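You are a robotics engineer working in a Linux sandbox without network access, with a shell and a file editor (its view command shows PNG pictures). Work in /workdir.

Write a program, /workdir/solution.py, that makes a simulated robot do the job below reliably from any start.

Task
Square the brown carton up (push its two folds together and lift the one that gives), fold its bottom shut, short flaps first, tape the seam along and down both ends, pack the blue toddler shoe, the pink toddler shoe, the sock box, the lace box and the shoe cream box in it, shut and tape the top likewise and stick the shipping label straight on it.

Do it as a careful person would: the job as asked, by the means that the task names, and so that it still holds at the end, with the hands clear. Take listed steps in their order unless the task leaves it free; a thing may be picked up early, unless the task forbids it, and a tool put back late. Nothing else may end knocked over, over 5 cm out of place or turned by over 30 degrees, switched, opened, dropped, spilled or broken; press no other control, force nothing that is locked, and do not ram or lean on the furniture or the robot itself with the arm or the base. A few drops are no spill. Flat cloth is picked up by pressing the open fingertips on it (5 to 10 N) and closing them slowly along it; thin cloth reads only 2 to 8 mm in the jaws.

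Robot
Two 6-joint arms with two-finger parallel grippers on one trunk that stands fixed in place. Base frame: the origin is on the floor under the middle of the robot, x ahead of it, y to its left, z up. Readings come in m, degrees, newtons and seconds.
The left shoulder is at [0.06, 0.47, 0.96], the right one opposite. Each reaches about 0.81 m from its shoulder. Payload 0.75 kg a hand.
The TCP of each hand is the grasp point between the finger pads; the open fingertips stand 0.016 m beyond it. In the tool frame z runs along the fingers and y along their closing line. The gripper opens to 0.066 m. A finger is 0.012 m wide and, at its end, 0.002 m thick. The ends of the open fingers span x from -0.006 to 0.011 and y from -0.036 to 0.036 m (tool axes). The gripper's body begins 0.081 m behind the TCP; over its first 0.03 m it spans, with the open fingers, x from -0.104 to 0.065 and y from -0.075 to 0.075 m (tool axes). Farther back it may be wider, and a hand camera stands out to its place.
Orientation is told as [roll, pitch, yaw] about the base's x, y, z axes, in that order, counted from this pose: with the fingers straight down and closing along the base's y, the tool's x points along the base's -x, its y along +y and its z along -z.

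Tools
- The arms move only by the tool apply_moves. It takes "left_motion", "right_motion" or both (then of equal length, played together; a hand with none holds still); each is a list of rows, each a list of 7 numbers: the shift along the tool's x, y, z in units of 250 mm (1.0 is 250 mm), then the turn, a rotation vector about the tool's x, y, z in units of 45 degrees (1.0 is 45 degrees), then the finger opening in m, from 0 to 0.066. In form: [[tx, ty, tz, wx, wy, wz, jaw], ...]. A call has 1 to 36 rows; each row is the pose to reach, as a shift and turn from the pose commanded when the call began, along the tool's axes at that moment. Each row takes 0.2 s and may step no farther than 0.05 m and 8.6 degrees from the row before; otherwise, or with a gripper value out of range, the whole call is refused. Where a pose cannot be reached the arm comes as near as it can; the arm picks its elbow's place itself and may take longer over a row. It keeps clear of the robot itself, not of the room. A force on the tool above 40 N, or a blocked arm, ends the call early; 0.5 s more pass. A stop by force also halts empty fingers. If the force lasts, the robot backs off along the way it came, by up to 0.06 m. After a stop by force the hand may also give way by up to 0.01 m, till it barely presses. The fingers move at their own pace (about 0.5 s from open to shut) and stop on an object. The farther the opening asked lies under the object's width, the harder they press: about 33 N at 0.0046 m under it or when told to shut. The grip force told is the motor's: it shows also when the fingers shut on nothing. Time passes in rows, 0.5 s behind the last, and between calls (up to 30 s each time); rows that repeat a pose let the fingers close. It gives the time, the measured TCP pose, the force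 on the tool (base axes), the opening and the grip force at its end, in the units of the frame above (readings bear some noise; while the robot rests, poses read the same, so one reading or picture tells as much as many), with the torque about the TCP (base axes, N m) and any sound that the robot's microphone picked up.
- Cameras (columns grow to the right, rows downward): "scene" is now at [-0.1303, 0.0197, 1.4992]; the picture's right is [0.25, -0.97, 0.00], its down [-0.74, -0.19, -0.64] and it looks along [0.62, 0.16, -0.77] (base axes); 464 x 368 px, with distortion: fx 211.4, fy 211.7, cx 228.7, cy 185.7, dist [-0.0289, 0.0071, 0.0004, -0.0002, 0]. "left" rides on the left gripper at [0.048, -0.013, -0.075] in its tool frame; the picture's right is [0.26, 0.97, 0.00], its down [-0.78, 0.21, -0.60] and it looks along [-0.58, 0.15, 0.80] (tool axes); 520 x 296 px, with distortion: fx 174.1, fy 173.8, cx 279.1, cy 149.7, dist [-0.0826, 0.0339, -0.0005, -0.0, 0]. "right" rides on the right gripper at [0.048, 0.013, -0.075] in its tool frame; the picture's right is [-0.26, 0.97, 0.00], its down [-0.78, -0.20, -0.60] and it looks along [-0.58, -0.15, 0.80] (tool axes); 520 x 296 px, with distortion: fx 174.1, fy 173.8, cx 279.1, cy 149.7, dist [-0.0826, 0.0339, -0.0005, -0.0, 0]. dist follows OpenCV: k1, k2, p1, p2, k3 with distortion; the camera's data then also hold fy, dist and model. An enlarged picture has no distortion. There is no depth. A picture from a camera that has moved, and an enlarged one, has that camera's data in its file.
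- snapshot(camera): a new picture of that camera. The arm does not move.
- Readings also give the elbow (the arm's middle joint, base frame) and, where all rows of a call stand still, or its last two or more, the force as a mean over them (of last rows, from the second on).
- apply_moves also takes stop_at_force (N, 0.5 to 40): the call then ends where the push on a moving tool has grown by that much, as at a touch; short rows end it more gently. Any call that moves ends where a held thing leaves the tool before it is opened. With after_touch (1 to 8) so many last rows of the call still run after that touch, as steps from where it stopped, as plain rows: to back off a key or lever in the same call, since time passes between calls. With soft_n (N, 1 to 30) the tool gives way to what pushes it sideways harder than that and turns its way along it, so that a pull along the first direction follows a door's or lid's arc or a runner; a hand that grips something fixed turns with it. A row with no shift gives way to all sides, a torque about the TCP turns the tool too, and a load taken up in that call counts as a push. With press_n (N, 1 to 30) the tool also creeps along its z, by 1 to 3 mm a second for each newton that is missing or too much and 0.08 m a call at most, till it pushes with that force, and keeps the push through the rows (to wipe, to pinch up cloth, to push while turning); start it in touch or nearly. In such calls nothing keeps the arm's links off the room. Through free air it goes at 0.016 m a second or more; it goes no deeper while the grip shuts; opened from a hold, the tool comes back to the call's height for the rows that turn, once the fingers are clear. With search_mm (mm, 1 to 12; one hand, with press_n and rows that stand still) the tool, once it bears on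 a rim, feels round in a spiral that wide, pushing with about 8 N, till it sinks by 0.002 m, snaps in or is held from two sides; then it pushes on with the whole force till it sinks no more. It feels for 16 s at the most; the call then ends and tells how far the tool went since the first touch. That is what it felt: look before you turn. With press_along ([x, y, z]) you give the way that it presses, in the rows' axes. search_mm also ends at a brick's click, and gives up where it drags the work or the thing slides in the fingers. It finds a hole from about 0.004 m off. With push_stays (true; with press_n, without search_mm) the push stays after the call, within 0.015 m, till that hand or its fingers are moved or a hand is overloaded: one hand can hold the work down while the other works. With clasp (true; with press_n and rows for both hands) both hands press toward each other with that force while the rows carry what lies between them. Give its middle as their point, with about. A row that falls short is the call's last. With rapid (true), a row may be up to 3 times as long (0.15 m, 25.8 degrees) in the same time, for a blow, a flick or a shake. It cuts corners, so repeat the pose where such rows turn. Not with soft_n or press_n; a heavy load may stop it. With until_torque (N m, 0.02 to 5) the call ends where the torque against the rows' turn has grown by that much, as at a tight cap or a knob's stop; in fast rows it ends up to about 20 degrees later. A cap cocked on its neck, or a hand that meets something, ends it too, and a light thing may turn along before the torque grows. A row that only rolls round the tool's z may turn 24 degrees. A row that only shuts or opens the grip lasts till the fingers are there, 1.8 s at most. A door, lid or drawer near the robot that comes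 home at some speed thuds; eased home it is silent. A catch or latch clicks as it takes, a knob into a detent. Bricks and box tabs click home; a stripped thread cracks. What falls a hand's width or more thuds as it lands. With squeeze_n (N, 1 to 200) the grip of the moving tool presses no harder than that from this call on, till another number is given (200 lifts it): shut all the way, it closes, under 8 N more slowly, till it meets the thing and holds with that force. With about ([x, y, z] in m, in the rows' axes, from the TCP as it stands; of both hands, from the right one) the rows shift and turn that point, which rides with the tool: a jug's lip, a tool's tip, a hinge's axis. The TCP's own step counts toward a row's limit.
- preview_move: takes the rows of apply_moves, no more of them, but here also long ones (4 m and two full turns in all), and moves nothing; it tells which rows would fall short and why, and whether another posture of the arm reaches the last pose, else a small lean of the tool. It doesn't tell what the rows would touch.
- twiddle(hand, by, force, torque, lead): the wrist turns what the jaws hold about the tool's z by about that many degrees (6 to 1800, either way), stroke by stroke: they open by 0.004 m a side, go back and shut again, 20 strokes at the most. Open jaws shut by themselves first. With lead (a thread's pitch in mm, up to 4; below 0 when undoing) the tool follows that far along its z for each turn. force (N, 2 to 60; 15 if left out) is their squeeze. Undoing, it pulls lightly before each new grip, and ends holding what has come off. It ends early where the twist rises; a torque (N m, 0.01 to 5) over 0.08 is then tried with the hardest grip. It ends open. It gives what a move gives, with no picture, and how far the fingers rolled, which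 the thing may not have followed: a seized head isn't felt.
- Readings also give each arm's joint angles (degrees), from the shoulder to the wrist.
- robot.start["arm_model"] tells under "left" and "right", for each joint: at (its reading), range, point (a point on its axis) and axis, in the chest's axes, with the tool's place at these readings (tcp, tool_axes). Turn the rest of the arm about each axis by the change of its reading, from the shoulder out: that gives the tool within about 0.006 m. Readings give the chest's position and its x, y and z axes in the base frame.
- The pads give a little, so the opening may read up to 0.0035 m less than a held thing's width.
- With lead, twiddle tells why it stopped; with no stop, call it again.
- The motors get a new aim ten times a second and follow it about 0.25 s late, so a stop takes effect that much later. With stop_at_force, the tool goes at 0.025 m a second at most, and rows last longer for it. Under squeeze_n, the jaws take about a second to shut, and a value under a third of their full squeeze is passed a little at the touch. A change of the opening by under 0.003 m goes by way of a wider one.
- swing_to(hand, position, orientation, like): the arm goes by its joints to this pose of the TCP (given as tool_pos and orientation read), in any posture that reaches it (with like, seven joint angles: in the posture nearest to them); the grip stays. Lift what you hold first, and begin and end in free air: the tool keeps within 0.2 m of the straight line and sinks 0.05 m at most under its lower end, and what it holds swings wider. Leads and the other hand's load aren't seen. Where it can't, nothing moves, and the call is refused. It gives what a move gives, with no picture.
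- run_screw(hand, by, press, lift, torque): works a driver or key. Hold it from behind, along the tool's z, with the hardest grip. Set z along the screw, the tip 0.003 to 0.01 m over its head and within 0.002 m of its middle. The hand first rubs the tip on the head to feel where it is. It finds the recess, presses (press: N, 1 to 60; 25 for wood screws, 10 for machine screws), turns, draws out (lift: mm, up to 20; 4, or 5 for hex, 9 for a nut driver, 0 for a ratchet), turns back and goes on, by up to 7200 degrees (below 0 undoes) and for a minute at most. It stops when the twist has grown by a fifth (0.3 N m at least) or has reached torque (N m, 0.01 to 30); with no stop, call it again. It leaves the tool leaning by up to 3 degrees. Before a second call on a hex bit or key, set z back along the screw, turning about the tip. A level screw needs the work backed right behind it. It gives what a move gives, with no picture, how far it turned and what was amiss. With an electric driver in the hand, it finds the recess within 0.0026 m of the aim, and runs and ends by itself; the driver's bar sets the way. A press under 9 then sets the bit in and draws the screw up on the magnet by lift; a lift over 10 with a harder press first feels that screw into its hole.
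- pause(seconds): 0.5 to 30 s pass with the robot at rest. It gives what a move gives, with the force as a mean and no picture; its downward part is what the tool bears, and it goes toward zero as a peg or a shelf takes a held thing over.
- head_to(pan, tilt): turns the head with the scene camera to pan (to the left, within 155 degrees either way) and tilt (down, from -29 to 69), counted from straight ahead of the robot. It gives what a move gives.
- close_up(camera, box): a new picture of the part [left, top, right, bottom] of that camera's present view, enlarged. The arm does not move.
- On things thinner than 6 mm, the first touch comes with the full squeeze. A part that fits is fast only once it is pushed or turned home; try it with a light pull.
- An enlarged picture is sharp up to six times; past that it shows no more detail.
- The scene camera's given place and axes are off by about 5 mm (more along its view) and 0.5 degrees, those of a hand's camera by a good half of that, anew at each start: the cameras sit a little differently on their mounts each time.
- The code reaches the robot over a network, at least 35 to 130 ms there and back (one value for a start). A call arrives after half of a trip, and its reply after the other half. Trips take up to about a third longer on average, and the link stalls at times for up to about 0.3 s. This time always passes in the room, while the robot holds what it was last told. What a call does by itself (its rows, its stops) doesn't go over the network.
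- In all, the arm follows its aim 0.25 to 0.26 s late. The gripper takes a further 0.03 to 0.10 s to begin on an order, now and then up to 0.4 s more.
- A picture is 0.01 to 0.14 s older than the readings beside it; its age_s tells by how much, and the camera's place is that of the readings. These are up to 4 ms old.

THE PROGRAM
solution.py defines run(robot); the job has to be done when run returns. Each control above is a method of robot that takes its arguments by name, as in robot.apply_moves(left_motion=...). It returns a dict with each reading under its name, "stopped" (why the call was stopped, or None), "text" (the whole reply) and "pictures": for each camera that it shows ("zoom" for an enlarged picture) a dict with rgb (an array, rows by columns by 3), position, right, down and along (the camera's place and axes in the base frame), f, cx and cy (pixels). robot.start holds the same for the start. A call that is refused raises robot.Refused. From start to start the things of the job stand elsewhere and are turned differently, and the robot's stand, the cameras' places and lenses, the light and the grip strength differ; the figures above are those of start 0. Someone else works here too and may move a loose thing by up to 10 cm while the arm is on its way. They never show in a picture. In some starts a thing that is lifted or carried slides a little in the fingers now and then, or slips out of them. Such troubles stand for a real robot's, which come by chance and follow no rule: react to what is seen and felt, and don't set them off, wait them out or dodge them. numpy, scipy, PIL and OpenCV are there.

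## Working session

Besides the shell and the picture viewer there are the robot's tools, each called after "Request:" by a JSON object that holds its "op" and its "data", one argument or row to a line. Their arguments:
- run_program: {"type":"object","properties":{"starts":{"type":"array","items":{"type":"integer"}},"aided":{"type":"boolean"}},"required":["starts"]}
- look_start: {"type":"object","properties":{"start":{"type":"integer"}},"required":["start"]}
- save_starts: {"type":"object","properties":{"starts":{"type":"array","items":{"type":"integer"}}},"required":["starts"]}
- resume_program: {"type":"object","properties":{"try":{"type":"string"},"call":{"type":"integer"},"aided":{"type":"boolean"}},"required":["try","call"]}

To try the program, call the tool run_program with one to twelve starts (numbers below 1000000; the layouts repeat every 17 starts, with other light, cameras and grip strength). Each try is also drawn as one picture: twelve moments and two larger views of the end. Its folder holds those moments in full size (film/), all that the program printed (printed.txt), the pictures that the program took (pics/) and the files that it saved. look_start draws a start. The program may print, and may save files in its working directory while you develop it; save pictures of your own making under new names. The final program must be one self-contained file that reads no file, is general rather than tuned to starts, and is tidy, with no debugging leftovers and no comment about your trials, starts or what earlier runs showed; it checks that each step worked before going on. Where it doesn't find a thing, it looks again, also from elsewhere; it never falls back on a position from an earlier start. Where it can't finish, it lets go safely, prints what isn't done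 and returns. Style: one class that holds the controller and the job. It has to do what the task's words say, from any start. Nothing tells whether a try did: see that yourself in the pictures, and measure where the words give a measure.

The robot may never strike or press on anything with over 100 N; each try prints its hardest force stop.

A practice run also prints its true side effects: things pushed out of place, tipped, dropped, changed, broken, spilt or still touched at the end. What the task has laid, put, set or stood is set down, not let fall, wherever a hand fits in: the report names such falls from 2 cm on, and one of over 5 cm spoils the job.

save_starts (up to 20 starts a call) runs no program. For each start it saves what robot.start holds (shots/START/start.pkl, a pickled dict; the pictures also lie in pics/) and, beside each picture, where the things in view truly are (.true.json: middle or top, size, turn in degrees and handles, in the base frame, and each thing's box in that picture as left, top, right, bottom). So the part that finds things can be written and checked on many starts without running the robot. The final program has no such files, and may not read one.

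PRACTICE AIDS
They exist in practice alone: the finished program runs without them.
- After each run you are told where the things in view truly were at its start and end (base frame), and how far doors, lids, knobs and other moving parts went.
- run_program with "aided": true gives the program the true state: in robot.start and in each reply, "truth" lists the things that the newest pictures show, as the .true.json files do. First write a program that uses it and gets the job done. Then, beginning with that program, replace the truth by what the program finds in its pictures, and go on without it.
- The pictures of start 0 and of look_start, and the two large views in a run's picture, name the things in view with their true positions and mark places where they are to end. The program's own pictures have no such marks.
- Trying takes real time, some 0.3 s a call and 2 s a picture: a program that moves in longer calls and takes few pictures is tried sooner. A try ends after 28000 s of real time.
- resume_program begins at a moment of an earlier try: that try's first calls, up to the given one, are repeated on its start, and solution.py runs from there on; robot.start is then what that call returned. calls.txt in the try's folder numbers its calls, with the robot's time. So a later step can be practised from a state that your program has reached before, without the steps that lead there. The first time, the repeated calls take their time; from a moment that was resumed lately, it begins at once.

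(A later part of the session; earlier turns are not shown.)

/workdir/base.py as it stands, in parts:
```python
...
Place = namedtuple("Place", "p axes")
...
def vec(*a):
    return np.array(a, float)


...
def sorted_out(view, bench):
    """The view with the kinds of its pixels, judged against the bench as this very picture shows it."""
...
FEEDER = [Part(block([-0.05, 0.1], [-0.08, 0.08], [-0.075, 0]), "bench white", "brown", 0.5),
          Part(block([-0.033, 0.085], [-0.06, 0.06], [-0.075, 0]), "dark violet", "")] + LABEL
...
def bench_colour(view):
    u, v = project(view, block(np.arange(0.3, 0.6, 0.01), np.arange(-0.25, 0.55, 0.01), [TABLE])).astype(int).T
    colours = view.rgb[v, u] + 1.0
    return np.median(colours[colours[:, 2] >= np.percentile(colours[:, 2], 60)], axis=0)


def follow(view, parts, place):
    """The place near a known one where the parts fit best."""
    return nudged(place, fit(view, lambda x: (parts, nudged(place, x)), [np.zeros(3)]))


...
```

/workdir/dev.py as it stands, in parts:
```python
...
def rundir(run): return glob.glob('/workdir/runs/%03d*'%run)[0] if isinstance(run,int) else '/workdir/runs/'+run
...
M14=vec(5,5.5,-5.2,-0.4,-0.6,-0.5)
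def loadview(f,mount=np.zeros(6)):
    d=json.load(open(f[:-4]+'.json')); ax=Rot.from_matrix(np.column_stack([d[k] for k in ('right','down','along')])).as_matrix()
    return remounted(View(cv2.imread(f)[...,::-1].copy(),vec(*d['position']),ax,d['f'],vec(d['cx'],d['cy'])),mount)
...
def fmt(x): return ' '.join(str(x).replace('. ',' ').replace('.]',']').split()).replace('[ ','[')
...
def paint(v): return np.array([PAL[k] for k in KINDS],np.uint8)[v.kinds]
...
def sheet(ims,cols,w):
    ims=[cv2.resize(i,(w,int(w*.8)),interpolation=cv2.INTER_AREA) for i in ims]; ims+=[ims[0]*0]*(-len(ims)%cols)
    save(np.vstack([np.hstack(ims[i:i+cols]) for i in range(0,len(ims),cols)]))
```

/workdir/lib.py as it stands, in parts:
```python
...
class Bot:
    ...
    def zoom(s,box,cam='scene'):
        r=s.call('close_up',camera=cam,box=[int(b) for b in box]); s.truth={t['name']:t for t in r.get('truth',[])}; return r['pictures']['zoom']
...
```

View /workdir/pics/a.png

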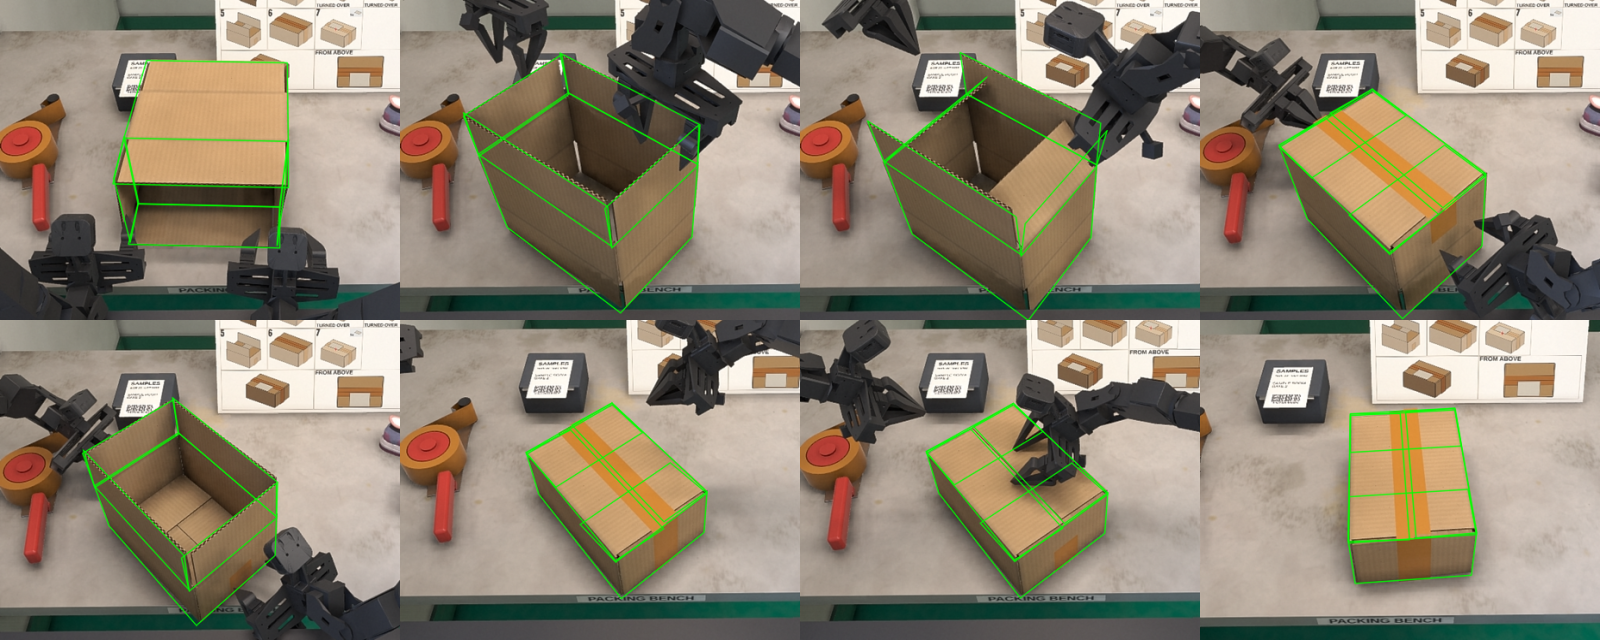

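```bash
cd /workdir && python3 - <<'E'
from dev import *
g=bench_colour(loadview('/workdir/shots/14/pics/000_scene.png')); ims=[]
for run,i in ((68,-1),(55,0)):
    v=sorted_out(loadview(sorted(glob.glob(rundir(run)+'/pics/*zoom.png'))[i],M14),g)
    print(follow(v,FEEDER,Place(vec(0.685,0.235,0.815),np.eye(3))).p)
    hsv=cv2.cvtColor(cv2.GaussianBlur((v.rgb/g).astype('f'),None,.6),cv2.COLOR_RGB2HSV)
    for u in (200,290): print(fmt(np.round(hsv[255:345:5,u].T*[[1],[100],[100]]).astype(int)))
    ims.append(paint(v))
sheet(ims,2,464)
E
```

```text
[0.678 0.242 0.815]
[[99 314 36 20 51 45 84 83 91 246 190 57 261 200 183 174 169 169] [1 0 0 2 2 2 1 1 1 0 1 0 1 4 15 27 82 81] [54 62 68 73 78 80 86 89 95 96 102 103 106 97 55 50 36 36]]
[[36 37 37 37 37 36 37 36 38 15 21 39 70 193 195 171 170 168] [30 31 31 32 31 32 32 32 25 2 1 2 0 7 21 54 81 76] [77 78 78 78 78 77 74 69 57 59 73 79 87 59 38 41 40 41]]
[0.679 0.241 0.815]
[[35 35 35 36 35 37 37 36 39 38 36 39 37 38 40 35 139 168] [32 32 30 28 25 24 24 24 24 25 24 26 26 28 29 27 8 10] [119 117 116 106 56 56 55 56 54 53 52 47 49 46 44 40 42 58]]
[[34 34 33 38 38 39 39 39 39 234 229 214 212 35 23 24 189 188] [62 62 59 33 32 31 29 29 26 5 6 17 15 16 2 2 15 17] [83 83 81 73 65 62 60 60 62 34 33 34 40 38 59 59 58 43]]
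```

View /workdir/pics/a.png

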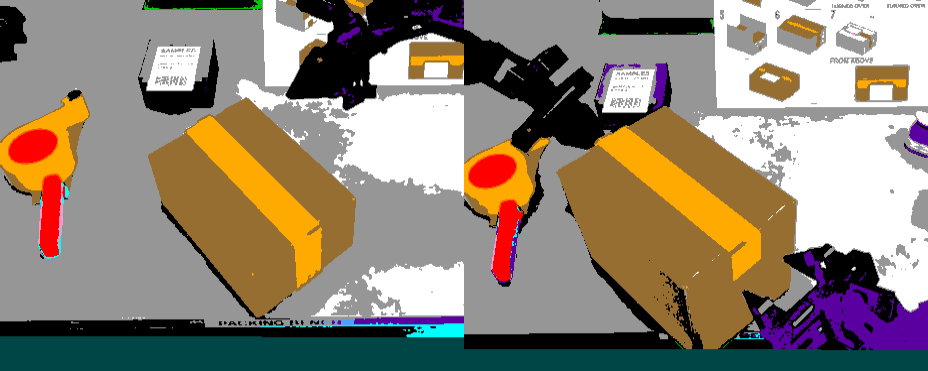

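```bash
cd /workdir && wc -l base.py dev.py dryall.py && sed -n 1,420p base.py
```

```text
 1144 base.py
  281 dev.py
   20 dryall.py
 1445 total
from collections import namedtuple
from itertools import product

import cv2
import numpy as np
from scipy.optimize import least_squares, minimize
from scipy.spatial.transform import Rotation as Rot

X, Y, Z = np.eye(3)
DOWN = np.diag([-1.0, 1.0, -1.0])
HANDS = ("left", "right")
SIDE = {"left": 1, "right": -1}
LIMITS = np.array([[-175, 175], [-104, 70], [2, 178], [-175, 175], [-105, 126], [-175, 175.0]])
STIFFNESS = np.array([72, 300, 250, 70, 110, 20.0])
FRICTION = np.array([0.27, 0.52, 0.52, 0.22, 0.15, 0.38])
SAG = np.array([0, 2.2, 1.8, 5.7, 4.8, 0])
FINGERTIP = np.array([0.0025, 0, 0.016])
TABLE = 0.74
DECK = 0.183, 0.835  # front edge and height of the robot's own deck
SHOULDER = {hand: np.array([0.06, 0.47 * g, 0.96]) for hand, g in SIDE.items()}
# Points on the open hand in tool axes: fingers, rail, hand camera, the housing opposite and the wrist.
HAND = np.array([[x, s * y, z] for s in (1, -1) for x, y, z in (
    (-6, 35, 16), (11, 35, 16), (-13, 42, -6), (15, 42, -6), (-20, 49, -28), (19, 49, -28), (-26, 56, -50), (22, 56, -50),
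    (30, 75, -72), (0, 75, -72), (-30, 75, -72), (30, 25, -72), (-30, 25, -72), (60, 22, -64), (60, 22, -85),
    (-105, 22, -90), (35, 30, -150), (35, 30, -200))]) / 1000

# Where a hand is to be, how wide its jaws are, and the force with which it pushes there.
Pose = namedtuple("Pose", "p axes jaw push twist", defaults=(None, 0 * X, 0 * X))
# A thing's reference point and axes.
Place = namedtuple("Place", "p axes")
# A picture with its camera's place, axes, focal length and centre, and the kind of each pixel.
View = namedtuple("View", "rgb p axes f centre kinds", defaults=(None,))


def vec(*a):
    return np.array(a, float)


def unit(v):
    return np.asarray(v, float) / np.linalg.norm(v)


def turn(axis, degrees):
    return cv2.Rodrigues(unit(axis) * np.radians(degrees))[0]


def angle_between(a, b):
    return np.degrees(np.arccos(np.clip(((a * b).sum() - 1) / 2, -1, 1)))


def cs(degrees):
    return np.cos(np.radians(degrees)), np.sin(np.radians(degrees))


def frame(along, closing):
    """Tool axes with the fingers along one direction, closing as nearly as can be along another."""
    z = unit(along)
    y = unit(closing - z * (closing @ z))
    return np.column_stack([np.cross(y, z), y, z])


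def aimed(heading, pitch):
    """Tool axes with the fingers pointing to a heading and down by a pitch, closing level."""
    return turn(Z, heading) @ turn(Y, pitch - 90) @ DOWN


def tip(point, axes, jaw=None, push=0 * X):
    """The tool pose that puts the fingertips' middle at a point."""
    return Pose(point - 0.016 * axes[:, 2], axes, jaw, push)


def within(place, *point):
    return place.p + place.axes @ point


def forward(hand, q):
    """Tool place, tool axes and each joint's (point, axis) at these joint angles."""
    g = SIDE[hand]
    p, axes, joints = SHOULDER[hand], np.eye(3), []
    links = (0 * X, vec(0.06, 0, 0.3), 0.2 * X, 0.1 * X, 0.1 * X, 0.1 * X)
    for a, axis, link in zip(q - vec(0, 0, 90, 0, 0, 0), (-g * Z, Y, Y, -g * X, Y, -g * X), links):
        joints.append((p, axes @ axis))
        axes = axes @ turn(axis, a)
        p = p + axes @ link
    return p, axes @ turn(Y, -90) @ DOWN, joints


def inverse(hand, p, axes):
    """The two wrist postures that reach a tool pose; none if it is too far."""
    g = SIDE[hand]
    w = p - 0.2 * axes[:, 2] - SHOULDER[hand]
    d = np.linalg.norm(w)
    if not 0.05 < d < 0.604:
        return []
    waist = np.degrees(np.arctan2(w[1], w[0]))
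    upper = np.degrees(np.arccos(w[2] / d) - np.arccos((0.0036 + d * d) / (0.6119 * d)))
    fore = upper + 90 - np.degrees(np.arccos((0.1836 - d * d) / 0.18356))
    wrist = (turn(Z, waist) @ turn(Y, fore)).T @ axes @ DOWN @ turn(Y, 90)
    pitch = np.degrees(np.arccos(np.clip(wrist[0, 0], -1, 1)))
    return [vec(-g * waist, upper - 11.31, fore + 101.31 - upper,
                -g * np.degrees(np.arctan2(s * wrist[1, 0], -s * wrist[2, 0])), s * pitch,
                -g * np.degrees(np.arctan2(s * wrist[0, 1], s * wrist[0, 2]))) for s in (1, -1)]


def margin(q):
    return min((q - LIMITS[:, 0]).min(), (LIMITS[:, 1] - q).min())


def nearest(hand, p, axes, q):
    """The posture for a tool pose that follows on from q, or None."""
    return min(inverse(hand, p, axes), key=lambda s: np.abs(s - q).sum(), default=None)


def eased(hand, pose, pivot=0.016 * Z, most=15):
    """The pose, leaned toward the shoulder about a point of the tool as far as its reach asks for."""
    shoulder, point = SHOULDER[hand], pose.p + pose.axes @ pivot
    for _ in range(2 * most):
        wrist = pose.p - 0.2 * pose.axes[:, 2]
        if np.linalg.norm(wrist - shoulder) < 0.595:
            break
        axes = turn(np.cross(wrist - point, shoulder - point), 0.5) @ pose.axes
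        pose = pose._replace(p=point - axes @ pivot, axes=axes)
    return pose


def reaching(hand, pose, bend=0):
    """The least twisted posture for a pose, with the wrist bent down (1) or up (-1) if asked; or None."""
    postures = [q for q in inverse(hand, pose.p, pose.axes) if margin(q) > 3 and q[4] * bend >= 0]
    return min(postures, key=lambda q: abs(q[3]) + 0.3 * abs(q[5]), default=None)


def lowest(hand, q):
    p, axes, _ = forward(hand, q)
    return p[2] + (HAND @ axes[2]).min()


def arched(hand, start, end):
    """Nine postures from start to end, with the shoulder raised where the hand would sag."""
    way = np.linspace(start, end, 9)
    for q, height in zip(way[1:-1], np.linspace(lowest(hand, start), lowest(hand, end), 9)[1:]):
        while lowest(hand, q) < height and q[1] > -90:
            q[1] -= 1
    return way


def rows_needed(hand, start, end):
    """How many rows an even turn of the joints from one posture to another takes."""
    pieces = 1 + int(np.abs(end - start).max() / 15)
    tools = [forward(hand, q) for q in np.linspace(start, end, pieces + 1)]
    return int(np.ceil(pieces * max(max(1, np.linalg.norm(b[0] - a[0]) / 0.032, angle_between(a[1], b[1]) / 6.1)
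                                    for a, b in zip(tools, tools[1:]))))


def between(a, b, t):
    """The pose a share t of the straight way from a to b."""
    return Pose(a.p + t * (b.p - a.p), a.axes @ (Rot.from_matrix(a.axes.T @ b.axes) ** t).as_matrix(),
                a.jaw if b.jaw is None else b.jaw, a.push + t * (b.push - a.push), a.twist + t * (b.twist - a.twist))


def lag(hand, q, sense, pose):
    """How far the soft joints, rubbing in this sense, stay behind their orders under this pose's push."""
    p, axes, joints = forward(hand, q)
    lever = vec(*[np.cross(p - 0.12 * axes[:, 2] - point, axis)[2] for point, axis in joints])
    torque = vec(*[axis @ (np.cross(p - point, pose.push) + pose.twist) for point, axis in joints])
    return sense * FRICTION - SAG * lever + np.degrees(torque / STIFFNESS)


def project(view, points):
    local = (points - view.p) @ view.axes
    return view.centre + view.f * local[..., :2] / local[..., 2:]


def at_height(view, pixels, z):
    """Where the rays through these pixels reach a height."""
    rays = np.insert((pixels - view.centre) / view.f, 2, 1, axis=-1) @ view.axes.T
    return view.p + rays * (z - view.p[2]) / rays[..., 2:]


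def remounted(view, error):
    """The view of a camera that sits off by this shift (mm) and turn (degrees)."""
    return view._replace(p=view.p + view.axes @ error[:3] / 1000,
                         axes=view.axes @ Rot.from_rotvec(error[3:], degrees=True).as_matrix())


def opened(mask, size):
    """A mask without the parts that are thinner than size."""
    return cv2.morphologyEx(mask.astype(np.uint8), cv2.MORPH_OPEN, np.ones((size, size))) > 0


def blobs(mask):
    """The pixels of each connected part of a mask, the largest first."""
    count, labels = cv2.connectedComponents(mask.astype(np.uint8))
    order = 1 + np.argsort(-np.bincount(labels.ravel(), minlength=count)[1:])
    return [np.argwhere(labels == i)[:, ::-1] for i in order[:12]]


# Kinds of pixel: ranges of hue, saturation and brightness against the bench. Later ones go first.
KINDS = {
    "hidden": (0, 0, 0, 0, 0, 0), "other": (0, 360, 0, 1, 0, 2), "bench": (0, 360, 0, 0.2, 0.55, 2), "white": (0, 360, 0, 0.2, 1.12, 2),
    "dark": (0, 360, 0, 1, 0, 0.55), "violet": (200, 360, 0.15, 1, 0.25, 2), "blue": (185, 215, 0.15, 0.6, 0.85, 2),
    "pink": (335, 380, 0.15, 0.5, 0.8, 2), "brown": (22, 46, 0.16, 1, 0.2, 2), "tape": (24, 42, 0.54, 1, 0.2, 2),
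    "red": (350, 371, 0.48, 1, 0.3, 2), "orange": (11, 25, 0.5, 1, 0.4, 2), "yellow": (44, 68, 0.3, 1, 0.5, 2),
    "green": (110, 157, 0.3, 1, 0.25, 2)}
# A convex piece of a thing: the kinds of pixel that speak for it, those that say nothing, and its weight.
Part = namedtuple("Part", "corners fitting neutral weight", defaults=("dark", 1))


def kinds(rgb, bench):
    ceiling = min(1.15, 253 / bench.max())
    relative = cv2.GaussianBlur(np.minimum(rgb / bench, ceiling).astype(np.float32), None, 0.6)
    hue, saturation, value = cv2.split(cv2.cvtColor(relative, cv2.COLOR_RGB2HSV))
    value = np.maximum(value, (rgb / bench).mean(axis=2))
    found = np.zeros(hue.shape, np.uint8)
    for i, (h0, h1, s0, s1, v0, v1) in enumerate(KINDS.values()):
        found[((hue - h0) % 360 <= h1 - h0) & (saturation >= s0) & (saturation <= s1) & (value >= v0) & (value <= v1)] = i
    return found


def sorted_out(view, bench):
    """The view with the kinds of its pixels, judged against the bench as this very picture shows it."""
    pixels = np.indices(view.rgb.shape[1::-1]).T
    shown = (at_height(view, pixels, DECK[1])[..., 0] > DECK[0]) | (view.p[0] > 0)
    pale = view.rgb[among("bench white")[kinds(view.rgb, bench)] & shown]
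    own = np.median(pale, axis=0) if len(pale) > 20000 else bench
    return view._replace(kinds=shown * kinds(view.rgb, own * np.sqrt(bench.sum() / own.sum())))


def among(names):
    return np.array([kind in names for kind in KINDS])


def block(xs, ys, zs):
    return np.array(list(product(xs, ys, zs)), float)


def drum(x, y, rx, ry, zs):
    return np.array([(x + rx * c, y + ry * s, z) for c, s in map(cs, range(0, 360, 20)) for z in zs])


def tally(view, parts, place):
    """For each part, drawn over the ones before it, how many pixels of each kind it covers."""
    outlines = [project(view, place.p + part.corners @ place.axes.T) for part in parts]
    every, size = np.vstack(outlines), view.kinds.shape[::-1]
    low = np.clip(every.min(axis=0), 0, np.subtract(size, 1)).astype(int)
    high = np.clip(every.max(axis=0) + 2, low + 1, size).astype(int)
    seen = view.kinds[low[1]:high[1], low[0]:high[0]]
    drawn = np.zeros(seen.shape, np.uint8)
    for i, outline in enumerate(outlines):
        cv2.fillConvexPoly(drawn, cv2.convexHull((16 * (outline - low)).clip(-1e5, 1e5).astype(np.int32)), i + 1, shift=4)
    return cv2.calcHist([drawn, seen.copy()], [0, 1], None, [len(parts), len(KINDS)], [1, len(parts) + 1, 0, len(KINDS)])


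def worth(parts):
    return np.array([p.weight * (2.0 * among(p.fitting) + (among(p.neutral + " hidden") & ~among(p.fitting)) - 1) for p in parts])


def fit(view, model, guesses, doubt=0):
    """The numbers for which model(numbers), parts and their place, fits best; a step of 1 is a small change."""
    values = worth(model(guesses[0])[0])

    def score(x):
        return (tally(view, *model(x)) * values).sum() - np.sum(doubt * x * x)

    def climb(x):
        for step in (8, 3):
            x = minimize(lambda x: -score(x), x, method="Nelder-Mead", options=dict(
                initial_simplex=x + step * np.eye(len(x) + 1, len(x)), xatol=0.2, fatol=50, maxfev=120 * len(x))).x
        return x

    return max(map(climb, sorted(guesses, key=score)[-3:]), key=score)


def likeness(view, parts, place):
    """Of the weighted pixels that the parts cover, the shares that speak for them and against them."""
    counts, values = tally(view, parts, place), worth(parts)
    whole = 1 + counts.sum(axis=1) @ [part.weight for part in parts]
    return (counts * values.clip(0)).sum() / whole, (counts * (-values).clip(0)).sum() / whole


def nudged(place, x):
    """A place shifted on the bench by x[0], x[1] millimetres and turned by x[2] half degrees."""
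    return Place(place.p + vec(x[0], x[1], 0) / 1000, turn(Z, x[2] / 2) @ place.axes)


def shoe(colour):
    sole = np.vstack([drum(-0.05, 0, 0.029, 0.02, [0]), drum(0.026, 0, 0.048, 0.029, [0.002])])
    welt, collar = sole * (0.95, 0.85, 1) + 0.023 * Z, drum(-0.046, 0, 0.028, 0.015, [0.076, 0.079])
    vamp = np.vstack([drum(-0.016, 0, 0.002, 0.007, [0.073]), drum(0.047, 0, 0.02, 0.012, [0.037])])
    return Thing(colour, [
        Part(np.vstack([drum(0, 0, 0.105, 0.05, [0]), drum(-0.04, 0, 0.055, 0.035, [0.09])]), "bench white", "brown", 0.5),
        Part(sole, "dark violet red", "brown"),
        Part(np.vstack([sole + 0.008 * Z, sole + 0.023 * Z]), "white bench", "blue", 0.5),
        Part(np.vstack([welt, vamp]), "dark violet", "white blue"),
        Part(np.vstack([welt[:18], collar]), "dark violet", "white blue pink"),
        Part(collar, colour, "white bench violet", 5),
        Part(drum(-0.046, 0, 0.019, 0.008, [0.079]), "white", "bench " + colour, 1.5)],
        [block([-0.08, 0.08], [-0.03, 0.03], [0, 0.04]), block([-0.08, 0.025], [-0.02, 0.02], [0, 0.083])])


def packet(colour, length, width, height):
    body = block([-length / 2, length / 2], [-width / 2, width / 2], [0, height])
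    return Thing(colour, [Part(body, colour, "dark brown tape red other"),
                          Part(body[1::2] * (0.8, 0.8, 1), colour, " ".join(KINDS))], [body])


def carton(legs, rack, flaps):
    """A carton racked off square by some degrees, its upper flaps folded by these angles, its lower ones open or shut."""
    across, along = turn(Z, rack) @ X * (0.085 + 0.0035 * cs(rack)[0]), (0.1255 + 0.003 * cs(rack)[0]) * Y
    corners = [along - across, along + across, across - along, -across - along]
    pieces = [[corner - depth * Z for corner in corners for depth in (0.001, 0.196 if legs else 0.114)]]
    for a, b, angle, hinge in zip(corners, corners[1:] + corners[:1], flaps, (-0.005, -0.001) * 2):
        flap = turn(a - b, -angle) @ Z * 0.084
        pieces.append([end + hinge * Z + out for end in (a, b) for out in (0, flap)])
    return [Part(np.array(piece), "brown tape", "dark violet orange") for piece in pieces]


def lying(fold, rack):
    """The place of a carton that lies on a long wall, bottom to the robot, from that of its left fold."""
    c, s = cs(rack)
    return Place(within(fold, -0.0573, 0.085 * s - 0.127, 0.002 + 0.0865 * c), fold.axes @ turn(Y, -90))


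def gap(points, place, body):
    """How far the nearest of some points keeps off a block that stands at a place."""
    local = (points - place.p) @ place.axes
    return np.maximum(body[0] - local, local - body[-1]).max(axis=1).min()


def footprint(place, body, rim=0):
    spans = [np.linspace(body[0, i] - rim, body[-1, i] + rim, 9) for i in (0, 1)]
    return place.p + block(*spans, [0]) @ place.axes.T


# What to look for: a telling colour, the parts, the blocks that it fills, the height of its place, the width of a
# close-up, the area where it can be and how far it can be turned. A good's x runs along its length.
Thing = namedtuple("Thing", "colour parts bodies height field area turned",
                   defaults=((), TABLE, 0.3, ((0.15, -0.75), (0.68, 0.3)), 180))
GOODS = {"blue shoe": shoe("blue"), "pink shoe": shoe("pink"), "sock box": packet("orange", 0.08, 0.048, 0.032),
         "lace box": packet("yellow", 0.07, 0.04, 0.024), "shoe cream box": packet("green", 0.06, 0.042, 0.034)}
FLAT = [Part(block([-0.139, 0.139], [-0.422, 0], [0.004, 0.011]), "brown", "dark violet")]
LABEL = [Part(block([-0.057, 0.057], [-0.038, 0.038], [0]), "white", "bench", 3)]
FEEDER = [Part(block([-0.05, 0.1], [-0.08, 0.08], [-0.075, 0]), "bench white", "brown", 0.5),
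          Part(block([-0.033, 0.085], [-0.06, 0.06], [-0.075, 0]), "dark violet", "")] + LABEL
GUN = [Part(np.vstack([drum(0.141, -0.05, 0.012, 0.012, [-0.024, 0.024]), block([0.082], [0.036], [-0.024, 0.024])]),
            "tape", "dark brown violet bench", 0),
       Part(drum(0.035, 0.011, 0.054, 0.054, [-0.024, 0.024]), "tape", "dark brown red orange violet"),
       Part(drum(0.035, 0.011, 0.037, 0.037, [0.026]), "red", "dark orange violet"),
       Part(block([-0.153, -0.033], [-0.03, -0.006], [-0.016, 0.016]), "red", "dark orange pink violet")]
THINGS = {**GOODS,
          "flat carton": Thing("brown", FLAT, field=0.7, area=((0.2, -0.2), (0.65, 0.55)), turned=60),
          "tape gun": Thing("red", GUN, height=0.769, field=0.45, area=((0.15, 0.2), (0.75, 0.85))),
          "label": Thing("white", FEEDER, height=0.815, area=((0.45, 0.1), (0.9, 0.6)), turned=70)}
# Where the carton stands while its bottom is taped, while it is packed and while its top is taped.
UPENDED = Place(vec(0.35, 0.085, 0.938), turn(Z, -48))
PACKING = Place(vec(0.355, 0.02, 0.855), turn(Z, -31))
CLOSING = Place(vec(0.405, 0.085, 0.855), turn(Z, -46))
# The tape gun's axes run to its nose, toward its roll and out of the side that lies up.
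GUN_GRIP = vec(-0.054, -0.018, -0.003)
GUN_ROLLER = vec(0.141, -0.05, 0)
GUN_SLANT = turn(Y, -30) @ turn(Z, 180) @ DOWN
GUN_WEIGHT = 3.5 * Z
LEFT_ROLL = 90


def bench_colour(view):
    u, v = project(view, block(np.arange(0.3, 0.6, 0.01), np.arange(-0.25, 0.55, 0.01), [TABLE])).astype(int).T
    colours = view.rgb[v, u] + 1.0
    return np.median(colours[colours[:, 2] >= np.percentile(colours[:, 2], 60)], axis=0)


def follow(view, parts, place):
    """The place near a known one where the parts fit best."""
    return nudged(place, fit(view, lambda x: (parts, nudged(place, x)), [np.zeros(3)]))


def search(view, thing, area):
    """The best place for a thing, tried about the pixels of its colour within an area of the bench; or None."""
    mark = [part for part in thing.parts if part.fitting == thing.colour][0].corners.mean(axis=0)
    points = at_height(view, np.argwhere(among(thing.colour)[view.kinds])[:, ::-1], thing.height + mark[2])
    points = points[((points[:, :2] > area[0]) & (points[:, :2] < area[1])).all(axis=1)]
    if len(points) < 8:
        return None
    chance, origin = np.random.default_rng(0), Place(thing.height * Z, np.eye(3))
    guesses = [np.r_[1000 * (point - turn(Z, yaw) @ mark)[:2], 2 * yaw]
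               for point, yaw in zip(chance.choice(points, 1500), thing.turned * chance.uniform(-1, 1, 1500))]
    return nudged(origin, fit(view, lambda x: (thing.parts, nudged(origin, x)), guesses))


def convincing(view, parts, place):
    agreeing, against = likeness(view, parts, place)
    return agreeing > 0.08 and against < 0.6 * agreeing


def heading(place):
    return np.degrees(np.arctan2(place.axes[1, 0], place.axes[0, 0]))


def partway(a, b, t):
    return Place(*between(Pose(*a), Pose(*b), t)[:2])


def together(steps):
    """Each hand's way, from a list of the poses of both."""
    return {h: [step[h] for step in steps] for h in steps[0]}


def demand(condition, complaint):
    if not condition:
        raise RuntimeError(complaint)


class Packer:
    def __init__(self, robot):
        self.robot = robot
        self.reading = robot.start
        self.offset = {h: np.zeros(6) for h in HANDS}
        self.mount = np.zeros(6)
        self.scene = self.view(robot.start["pictures"]["scene"])
        self.sent = {h: self.as_read(h) for h in HANDS}
        self.aim = {h: Pose(*self.measured(h), 0.066) for h in HANDS}
```

```bash
cd /workdir && sed -n 420,790p base.py
```

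```text
        self.aim = {h: Pose(*self.measured(h), 0.066) for h in HANDS}
        self.sense = {h: np.zeros(6) for h in HANDS}
        self.drift = {h: np.zeros(6) for h in HANDS}
        self.bench = self.box = self.held = None
        self.places = {}

    # ---- arms ----

    def call(self, name, **arguments):
        reply = getattr(self.robot, name)(**arguments)
        if "left_tool_pos" in reply:
            self.reading = reply
        return reply

    def as_read(self, hand):
        axes = Rot.from_euler("xyz", self.reading[hand + "_orientation"], degrees=True).as_matrix()
        return np.array(self.reading[hand + "_tool_pos"]), axes @ DOWN

    def joints(self, hand):
        return np.delete(self.reading[hand + "_joint angles"], 2) + self.offset[hand]

    def measured(self, hand):
        return forward(hand, self.joints(hand))[:2]

    def force(self, hand):
        return np.array(self.reading[hand + "_wrist_force"])

    def width(self, hand):
        return self.reading[hand + "_gripper_width"]

    def order(self, hand, q, sense, pose):
        """The tool pose to ask for so that the joints truly come to rest at q."""
        return forward(hand, q - self.offset[hand] - self.drift[hand] + lag(hand, q, sense, pose))[:2]

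    def settle(self, *hands):
        """Let hands that touch nothing come to rest, and learn how far off their aim they do."""
        self.call("pause", seconds=0.6)
        for h in hands:
            miss = self.joints(h) - self.posture(h)
            if np.abs(miss).max() < 5:
                self.drift[h] = self.drift[h] + 0.7 * miss

    def hindrance(self, reply, hands):
        """Why a motion was cut short, if it was; the hands then go on from where they are."""
        reason = reply["stopped"] or next((key for key in reply if "out of reach" in key), None)
        if reason:
            for h in HANDS if reply["stopped"] else hands:
                self.sent[h] = self.as_read(h)
                self.aim[h] = Pose(*self.measured(h), self.aim[h].jaw)
        return reason

    def posture(self, hand):
        """The joint angles that the hand is aimed at."""
        q = nearest(hand, *self.aim[hand][:2], self.joints(hand))
        return self.joints(hand) if q is None else q

    def swing(self, bend=0, **poses):
        """Take hands by their joints to poses in free air."""
        poses = {h: eased(h, pose) for h, pose in poses.items()}
        ends = {h: reaching(h, pose, bend) for h, pose in poses.items()}
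        demand(all(q is not None for q in ends.values()), "a place is out of the arm's reach")
        for _ in range(3):
            reason = self.play({h: [(between(self.aim[h], pose, i / 8), q)
                                    for i, q in enumerate(arched(h, self.posture(h), ends[h]))] for h, pose in poses.items()})
            if not reason or self.reading["stopped"]:
                break
        demand(not reason, reason)
        self.settle(*poses)

    def move(self, left=None, right=None, step=0.025, spin=6.0, hold=0, **options):
        """Take one or both hands along straight lines through their poses."""
        corners = {h: w if isinstance(w, list) else [w] for h, w in zip(HANDS, (left, right)) if w is not None}
        ways = {h: [(self.aim[h], self.posture(h))] for h in corners}
        for i in range(max(map(len, corners.values()))):
            legs = {h: (ways[h][-1][0], w[min(i, len(w) - 1)]) for h, w in corners.items()}
            count = max(max(np.linalg.norm(b.p - a.p) / step, angle_between(a.axes, b.axes) / spin,
                            np.linalg.norm(b.push - a.push) / 3) for a, b in legs.values())
            for h, (a, b) in legs.items():
                for t in np.linspace(0, 1, int(count) + 2)[1:]:
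                    pose = eased(h, between(a, b, t))
                    q = nearest(h, pose.p, pose.axes, ways[h][-1][1])
                    demand(q is not None and margin(q) > 3, f"the {h} arm cannot follow its way {pose.p} {q}")
                    ways[h].append((pose, q))
        reason = self.play({h: way + way[-1:] * hold for h, way in ways.items()}, **options)
        demand(not reason or "stop_at_force" in options, reason)

    def play(self, ways, **options):
        """Run through lists of (pose, joint angles) together, in rows that are short enough."""
        orders, sense = {h: [] for h in ways}, dict(self.sense)
        for i in range(1, len(next(iter(ways.values())))):
            count = max(rows_needed(h, way[i - 1][1], way[i][1]) for h, way in ways.items())
            for h, way in ways.items():
                (a, qa), (b, qb) = way[i - 1:i + 1]
                for t in np.arange(1, count + 1) / count:
                    pose, sense[h] = between(a, b, t), np.clip(sense[h] + (qb - qa) / count / 0.15, -1, 1)
                    orders[h].append((pose, self.order(h, qa + t * (qb - qa), sense[h], pose), sense[h]))
        for first in range(0, max(map(len, orders.values())), 36):
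            motions = {}
            for h in ways:
                p0, axes0 = self.sent[h]
                motions[h + "_motion"] = [
                    np.r_[axes0.T @ (p - p0) / 0.25, Rot.from_matrix(axes0.T @ axes).as_rotvec(degrees=True) / 45,
                          pose.jaw].tolist() for pose, (p, axes), _ in orders[h][first:first + 36]]
                self.aim[h], self.sent[h], self.sense[h] = orders[h][first:first + 36][-1]
            reason = self.hindrance(self.call("apply_moves", **motions, **options), ways)
            if reason:
                return reason
        return None

    def grip(self, hand, jaw, **options):
        self.move(**{hand: self.aim[hand]._replace(jaw=jaw)}, **options)

    def shifted(self, hand, shift, **changes):
        return self.aim[hand]._replace(p=self.aim[hand].p + shift, **changes)

    def park(self, *hands):
        """Raise the hands out of the camera's view of the bench."""
        self.swing(**{h: Pose(vec(0.32, 0.4 * SIDE[h], 1.24), aimed(-15 * SIDE[h], 50)) for h in hands})

    # ---- camera ----

    def view(self, picture):
        axes = Rot.from_matrix(np.column_stack([picture[k] for k in ("right", "down", "along")])).as_matrix()
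        return View(picture["rgb"], vec(*picture["position"]), axes, picture["f"], vec(picture["cx"], picture["cy"]))

    def look(self, point, width):
        """A close-up by the scene camera of a field that wide around a point."""
        size = vec(*self.scene.rgb.shape[1::-1])
        half = size / 2 * min(1, width * self.scene.f / ((point - self.scene.p) @ self.scene.axes[:, 2]) / size[0])
        middle = np.clip(project(self.scene, point), half, size - half)
        box = np.r_[middle - half, middle + half].round().astype(int).tolist()
        view = remounted(self.view(self.call("close_up", camera="scene", box=box)["pictures"]["zoom"]), self.mount)
        return view if self.bench is None else sorted_out(view, self.bench)

    def glance(self, hand):
        """What the camera on a hand shows."""
        box = [0, 0, *self.robot.start["pictures"][hand]["rgb"].shape[1::-1]]
        view = self.view(self.call("close_up", camera=hand, box=box)["pictures"]["zoom"])
        (read, read_axes), (p, axes) = self.as_read(hand), self.measured(hand)
        view = view._replace(p=p + axes @ read_axes.T @ (view.p - read), axes=axes @ read_axes.T @ view.axes)
        paleness = view.rgb.min(axis=2)
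        return sorted_out(view, np.median(view.rgb[paleness >= np.percentile(paleness, 65)], axis=0) + 1)

    def fingertip(self, hand):
        """A close-up of the shut fingers and the pixel of their tip."""
        p, axes = self.measured(hand)
        view = self.look(p, 0.22)
        root, end = project(view, p + vec(0 * X, FINGERTIP * Z) @ axes.T)
        grey = cv2.medianBlur(view.rgb.max(axis=2), 3)
        near = cv2.circle(np.zeros_like(grey), end.astype(int), 90, 1, -1) > 0
        finger = blobs(opened(near & (grey <= np.percentile(grey[near], [2, 75]).mean()), 5))[0]
        reach = finger @ unit(end - root)
        last = reach > reach.max() - 12
        return view, finger[last].mean(axis=0) + (reach.max() - reach[last].mean()) * unit(end - root)

    def show_fingertips(self, hand, room):
        """Show the shut fingers to the camera over plain parts of the bench, in many postures."""
        grey = cv2.GaussianBlur(np.log(room.rgb.max(axis=2) + 5.0), None, 0.8)
        plain = (np.hypot(*np.gradient(grey)) < 0.07) & (grey > np.percentile(grey, 90) - 0.45)
        clearance = cv2.distanceTransform(plain.astype(np.uint8), cv2.DIST_L2, 3)
        chance, g, sightings = np.random.default_rng(0), SIDE[hand], []
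        low, high = vec(0.25, -0.2, 0.88, -30, 20, -50), vec(0.55, 0.42, 1.12, 150, 105, 50)
        for draw in low + (high - low) * chance.beta(0.5, 0.5, (20000, 6)):
            p, axes = draw[:3] * (1, g, 1), aimed(-g * draw[3], draw[4]) @ turn(Z, draw[5])
            u, v = project(room, p + axes @ FINGERTIP).astype(int)
            ground = at_height(room, vec(u, v), TABLE)
            if ground[0] > 0.66 or abs(ground[1]) > 0.6 or clearance[v, u] < 8 or unit(p - room.p) @ axes[:, 2] > 0.7:
                continue
            q = reaching(hand, Pose(p, axes))
            if q is None or lowest(hand, q) < 0.86 or abs(q[4]) < 15 or g * (p - 0.2 * axes[:, 2])[1] > 0.48:
                continue
            try:
                self.swing(**{hand: Pose(p, axes, 0)})
                sightings.append((hand, self.joints(hand), *self.fingertip(hand)))
            except IndexError:
                continue
            if len(sightings) == 24:
                break
        self.park(hand)
        return sightings

    def calibrate(self):
        """Find how the camera is mounted and how far each joint's reading is off."""
        self.park(*HANDS)
        self.call("head_to", pan=3, tilt=50)
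        self.scene = self.view(self.call("snapshot", camera="scene")["pictures"]["scene"])
        room = self.look(vec(0.4, 0, TABLE), 9)
        sightings = [s for hand in HANDS for s in self.show_fingertips(hand, room)]

        def unpack(x):
            return x[:6], {"left": np.r_[x[6:11], 0], "right": np.r_[x[11:16], 0]}, FINGERTIP + x[16:] / 1000

        def misses(x):
            mount, offset, fingertip = unpack(x)
            errors = [x / np.r_[5, 5, 8, [0.5] * 3, [1.5, 1, 1, 3, 3] * 2, [2] * 3]]
            for hand, q, view, pixel in sightings:
                p, axes, _ = forward(hand, q + offset[hand])
                seen = project(remounted(view, mount), p + axes @ fingertip)
                errors.append((seen - pixel) * 1000 * np.linalg.norm(p - view.p) / view.f)
            return np.concatenate(errors)

        rough = least_squares(misses, np.zeros(19), loss="soft_l1")
        self.mount, self.offset, _ = unpack(least_squares(misses, rough.x, loss="cauchy", f_scale=2).x)
        self.scene, self.bench = remounted(self.scene, self.mount), bench_colour(room)
        self.aim = {h: Pose(*self.measured(h), self.aim[h].jaw) for h in HANDS}

    # ---- finding ----

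    def outlooks(self, name):
        """Views that may show a thing: where it was last, its part of the bench, and from the hands above that."""
        (_, right), (_, left) = THINGS[name].area
        if name in self.places:
            yield self.look(self.places[name].p, THINGS[name].field + 0.2)
            self.park(*[h for h in HANDS if not self.aim[h].push.any()])
        for width in (0.8, 0.5):
            for y in np.linspace(right + width / 3, left - width / 3, int(2 * (left - right) / width) + 1):
                yield self.look(vec(np.mean(THINGS[name].area, axis=0)[0], y, TABLE), width)
        for y in np.clip(np.linspace(right, left, 5)[1:-1], -0.5, 0.45):
            hand = HANDS[int(y < 0)]
            if not self.aim[hand].push.any():
                self.swing(**{hand: Pose(vec(0.3, y, 1.06), aimed(0, 110))})
                view = self.glance(hand)
                self.park(hand)
                yield view

    def find(self, name):
        thing = THINGS[name]
        for view in self.outlooks(name):
            place = search(view, thing, thing.area)
            if place and view.p[0] < 0:
                middle = within(place, *thing.parts[-1].corners.mean(axis=0)) if thing.field > 0.5 else place.p
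                view = self.look(middle, thing.field)
                place = search(view, thing, middle[:2] + thing.field * vec([-0.3], [0.3]))
            if place and convincing(view, thing.parts, place):
                self.places[name] = place
                return place
        raise RuntimeError(f"the {name} is nowhere to be seen")

    def find_tube(self):
        """The left fold of the lying carton, and by how much it is racked."""
        last = self.places["flat carton"]
        view = self.look(within(last, 0, -0.17, 0.06), 0.75)

        def model(x):
            return carton(True, x[3], [0] * 4), lying(nudged(last, x), x[3])

        x = fit(view, model, [vec(0, y, 0, rack) for y in (-50, 0, 50) for rack in (-85, -60, -40, -10)])
        demand(convincing(view, *model(x)), "the carton is not where it was laid")
        self.places["flat carton"] = nudged(last, x)
        return nudged(last, x), x[3]

    def find_box(self, folded):
        """Look where the standing carton has got to; its upper flaps should be folded by about this angle."""
        last, legs = self.box, self.box.p[2] > 0.9
        view = self.look(last.p - 0.04 * Z, 0.6)

        def model(x):
            return carton(legs, (-2 if legs else 2) + x[3] / 2, folded + 2 * x[4:]), nudged(last, x)

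        guesses = [np.r_[shift, np.zeros(5)] for shift in block(*[[-50, 0, 50]] * 3)]
        x = fit(view, model, guesses, np.r_[0, 0, 0, 1 + folded, np.ones(4)])
        agreeing, against = likeness(view, *model(x))
        demand(agreeing > 0.5 and against < 0.1, "the carton does not stand as it should")
        self.box = nudged(last, x)
        return self.box

    def unmoved(self, hand, name):
        """Check from just above that a thing still lies where the hand is about to take it."""
        view, last = self.glance(hand), self.places[name]
        place = follow(view, THINGS[name].parts, last)
        self.note_glance(name, view, place)

    # ---- goods ----

    def clearance(self, points, name):
        """How far points keep off the deck and off all goods on the bench but one."""
        return min([np.maximum(points[:, 0] - DECK[0], points[:, 2] - DECK[1]).min() - 0.012] +
                   [gap(points, place, body) for other, place in self.places.items() if other != name
                    for body in THINGS[other].bodies])

    def holding(self, name, place, hold, up=0, jaw=None):
        """The right hand's pose on a good, for a hold of (heading, pitch, roll) in the good's axes."""
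        point = vec(-0.02, 0, 0.018) if name.endswith("shoe") else vec(-0.008 * cs(hold[0])[0], 0, 0.008)
        point[2] += up + 0.025 * abs(cs(hold[2])[1])
        return tip(within(place, *point), place.axes @ turn(X, hold[2]) @ aimed(*hold[:2]), jaw)

    def awkwardness(self, name, place, hold):
        """How far a hold is from the one that suits packing, with a surcharge for a tight fit; inf out of reach."""
        pose = self.holding(name, place, hold)
        low, high = (reaching("right", self.holding(name, place, hold, up)) for up in (0, 0.1))
        if low is None or high is None or np.abs(low - high).max() > 45 or min(margin(low), margin(high), abs(low[4])) < 9:
            return np.inf
        tight = max(0, 0.008 - self.clearance(pose.p + HAND @ pose.axes.T, name))
        return abs(hold[1] - (92 if name.endswith("shoe") else 70)) + 1.3 * abs(hold[2]) + 2500 * tight

    def best_hold(self, name, place):
        holds = product((0, 180), range(50, 125, 10), range(-30, 31, 10))
        cost, hold = min((self.awkwardness(name, place, h) + name.endswith("shoe") * h[0] / 7, h) for h in holds)
        demand(cost < np.inf, f"the {name} is out of reach")
        return cost, hold

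    def pick(self, name):
        place = self.places[name]
        hold = self.best_hold(name, place)[1]
        self.swing(right=self.holding(name, place, hold, 0.14, 0.066))
        self.move(right=self.holding(name, place, hold, 0.085))
        self.settle("right")
        self.unmoved("right", name)
        self.move(right=self.holding(name, place, hold), step=0.012)
        self.grip("right", 0)
        self.move(right=self.holding(name, place, hold, 0.13), step=0.015)
        demand(self.width("right") > 0.015, f"the {name} is not in the fingers")
        return hold

    def work_room(self):
        """The blocks of bench that the carton and the hands need before the goods are packed."""
        flat = self.places["flat carton"]
        return [(flat, block([-0.15, 0.15], [-0.44, 0.3], [-1, 1])), (flat, block([-0.09, 0.09], [-0.55, 0], [-1, 1])),
                (self.racking_place(), block([-0.16, 0.16], [-0.29, 0.3], [-1, 1])),
                (PACKING, block([-0.11, 0.11], [-0.15, 0.15], [-1, 1])),
                (PACKING, block([-0.05, 0.05], [-0.25, 0], [-0.06, 1]))]

    def in_the_way(self, name, place):
        points = np.vstack([footprint(place, body) + body[-1, 2] * Z for body in GOODS[name].bodies])
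        return -min(gap(points, *room) for room in self.work_room())

    def free_place(self, name, hold):
        """A bare place on the bench, out of the way, where a good can be set down and taken again."""
        view, body = self.look(vec(0.42, -0.3, TABLE), 0.9), GOODS[name].bodies[0]
        bare = among("bench white")[view.kinds].astype(np.uint8)
        for other in GOODS.keys() & self.places.keys():
            outline = np.vstack([footprint(self.places[other], b, 0.012) + z * Z for b in GOODS[other].bodies for z in b[:2, 2]])
            cv2.fillConvexPoly(bare, cv2.convexHull(project(view, outline).astype(np.int32)), 1)
        bare, choices = np.pad(~opened(bare == 0, 7), (0, 1)), []
        for x, y, yaw in np.random.default_rng(0).uniform((0.26, -0.55, -180), (0.6, 0, 180), (4000, 3)):
            place = Place(vec(x, y, TABLE), turn(Z, yaw))
            rim = footprint(place, body, 0.015)
            u, v = np.clip(project(view, rim), -1, view.kinds.shape[::-1]).astype(int).T
            if bare[v, u].all() and rim[:, 0].max() < 0.64 and self.in_the_way(name, place) < -0.01:
                room = min(0.05, self.clearance(footprint(place, body) + 0.02 * Z, name))
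                again = (hold[0] * name.endswith("box"), 90 if name.endswith("shoe") else 70, 0)
                cost = self.awkwardness(name, place, (*hold[:2], 0)) + self.awkwardness(name, place, again)
                choices.append((cost + 300 * (room < 0.015) - 400 * room - 60 * np.linalg.norm(place.p - PACKING.p), place))
        cost, place = min(choices, key=lambda choice: choice[0], default=(np.inf, None))
        demand(cost < np.inf, f"there is no room for the {name}")
        return place

    def put_aside(self, name):
        goal = self.free_place(name, self.best_hold(name, self.places[name])[1])
        hold = (*self.pick(name)[:2], 0)
        self.swing(right=self.holding(name, goal, hold, 0.13))
        self.move(right=self.holding(name, goal, hold, 0.002), step=0.012)
        self.grip("right", 0.066)
        self.move(right=self.holding(name, goal, hold, 0.13))
        self.places[name] = goal
        self.park("right")

    def make_room(self):
        for _ in range(9):
            self.find("flat carton")
            crowding = [name for name in GOODS if self.in_the_way(name, self.find(name)) > 0]
            if not crowding:
                return
            self.put_aside(min(crowding, key=lambda name: self.best_hold(name, self.places[name])[0] - 30 * name.endswith("shoe")))
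        raise RuntimeError("the goods are still in the way")

    def pack(self, name, roll):
        """Lay a shoe heel first at the near end, or a box at the far end, with the hand rolled toward one side."""
        for other in list(GOODS)[list(GOODS).index(name):]:
            self.find(other)
        is_shoe = name.endswith("shoe")
```

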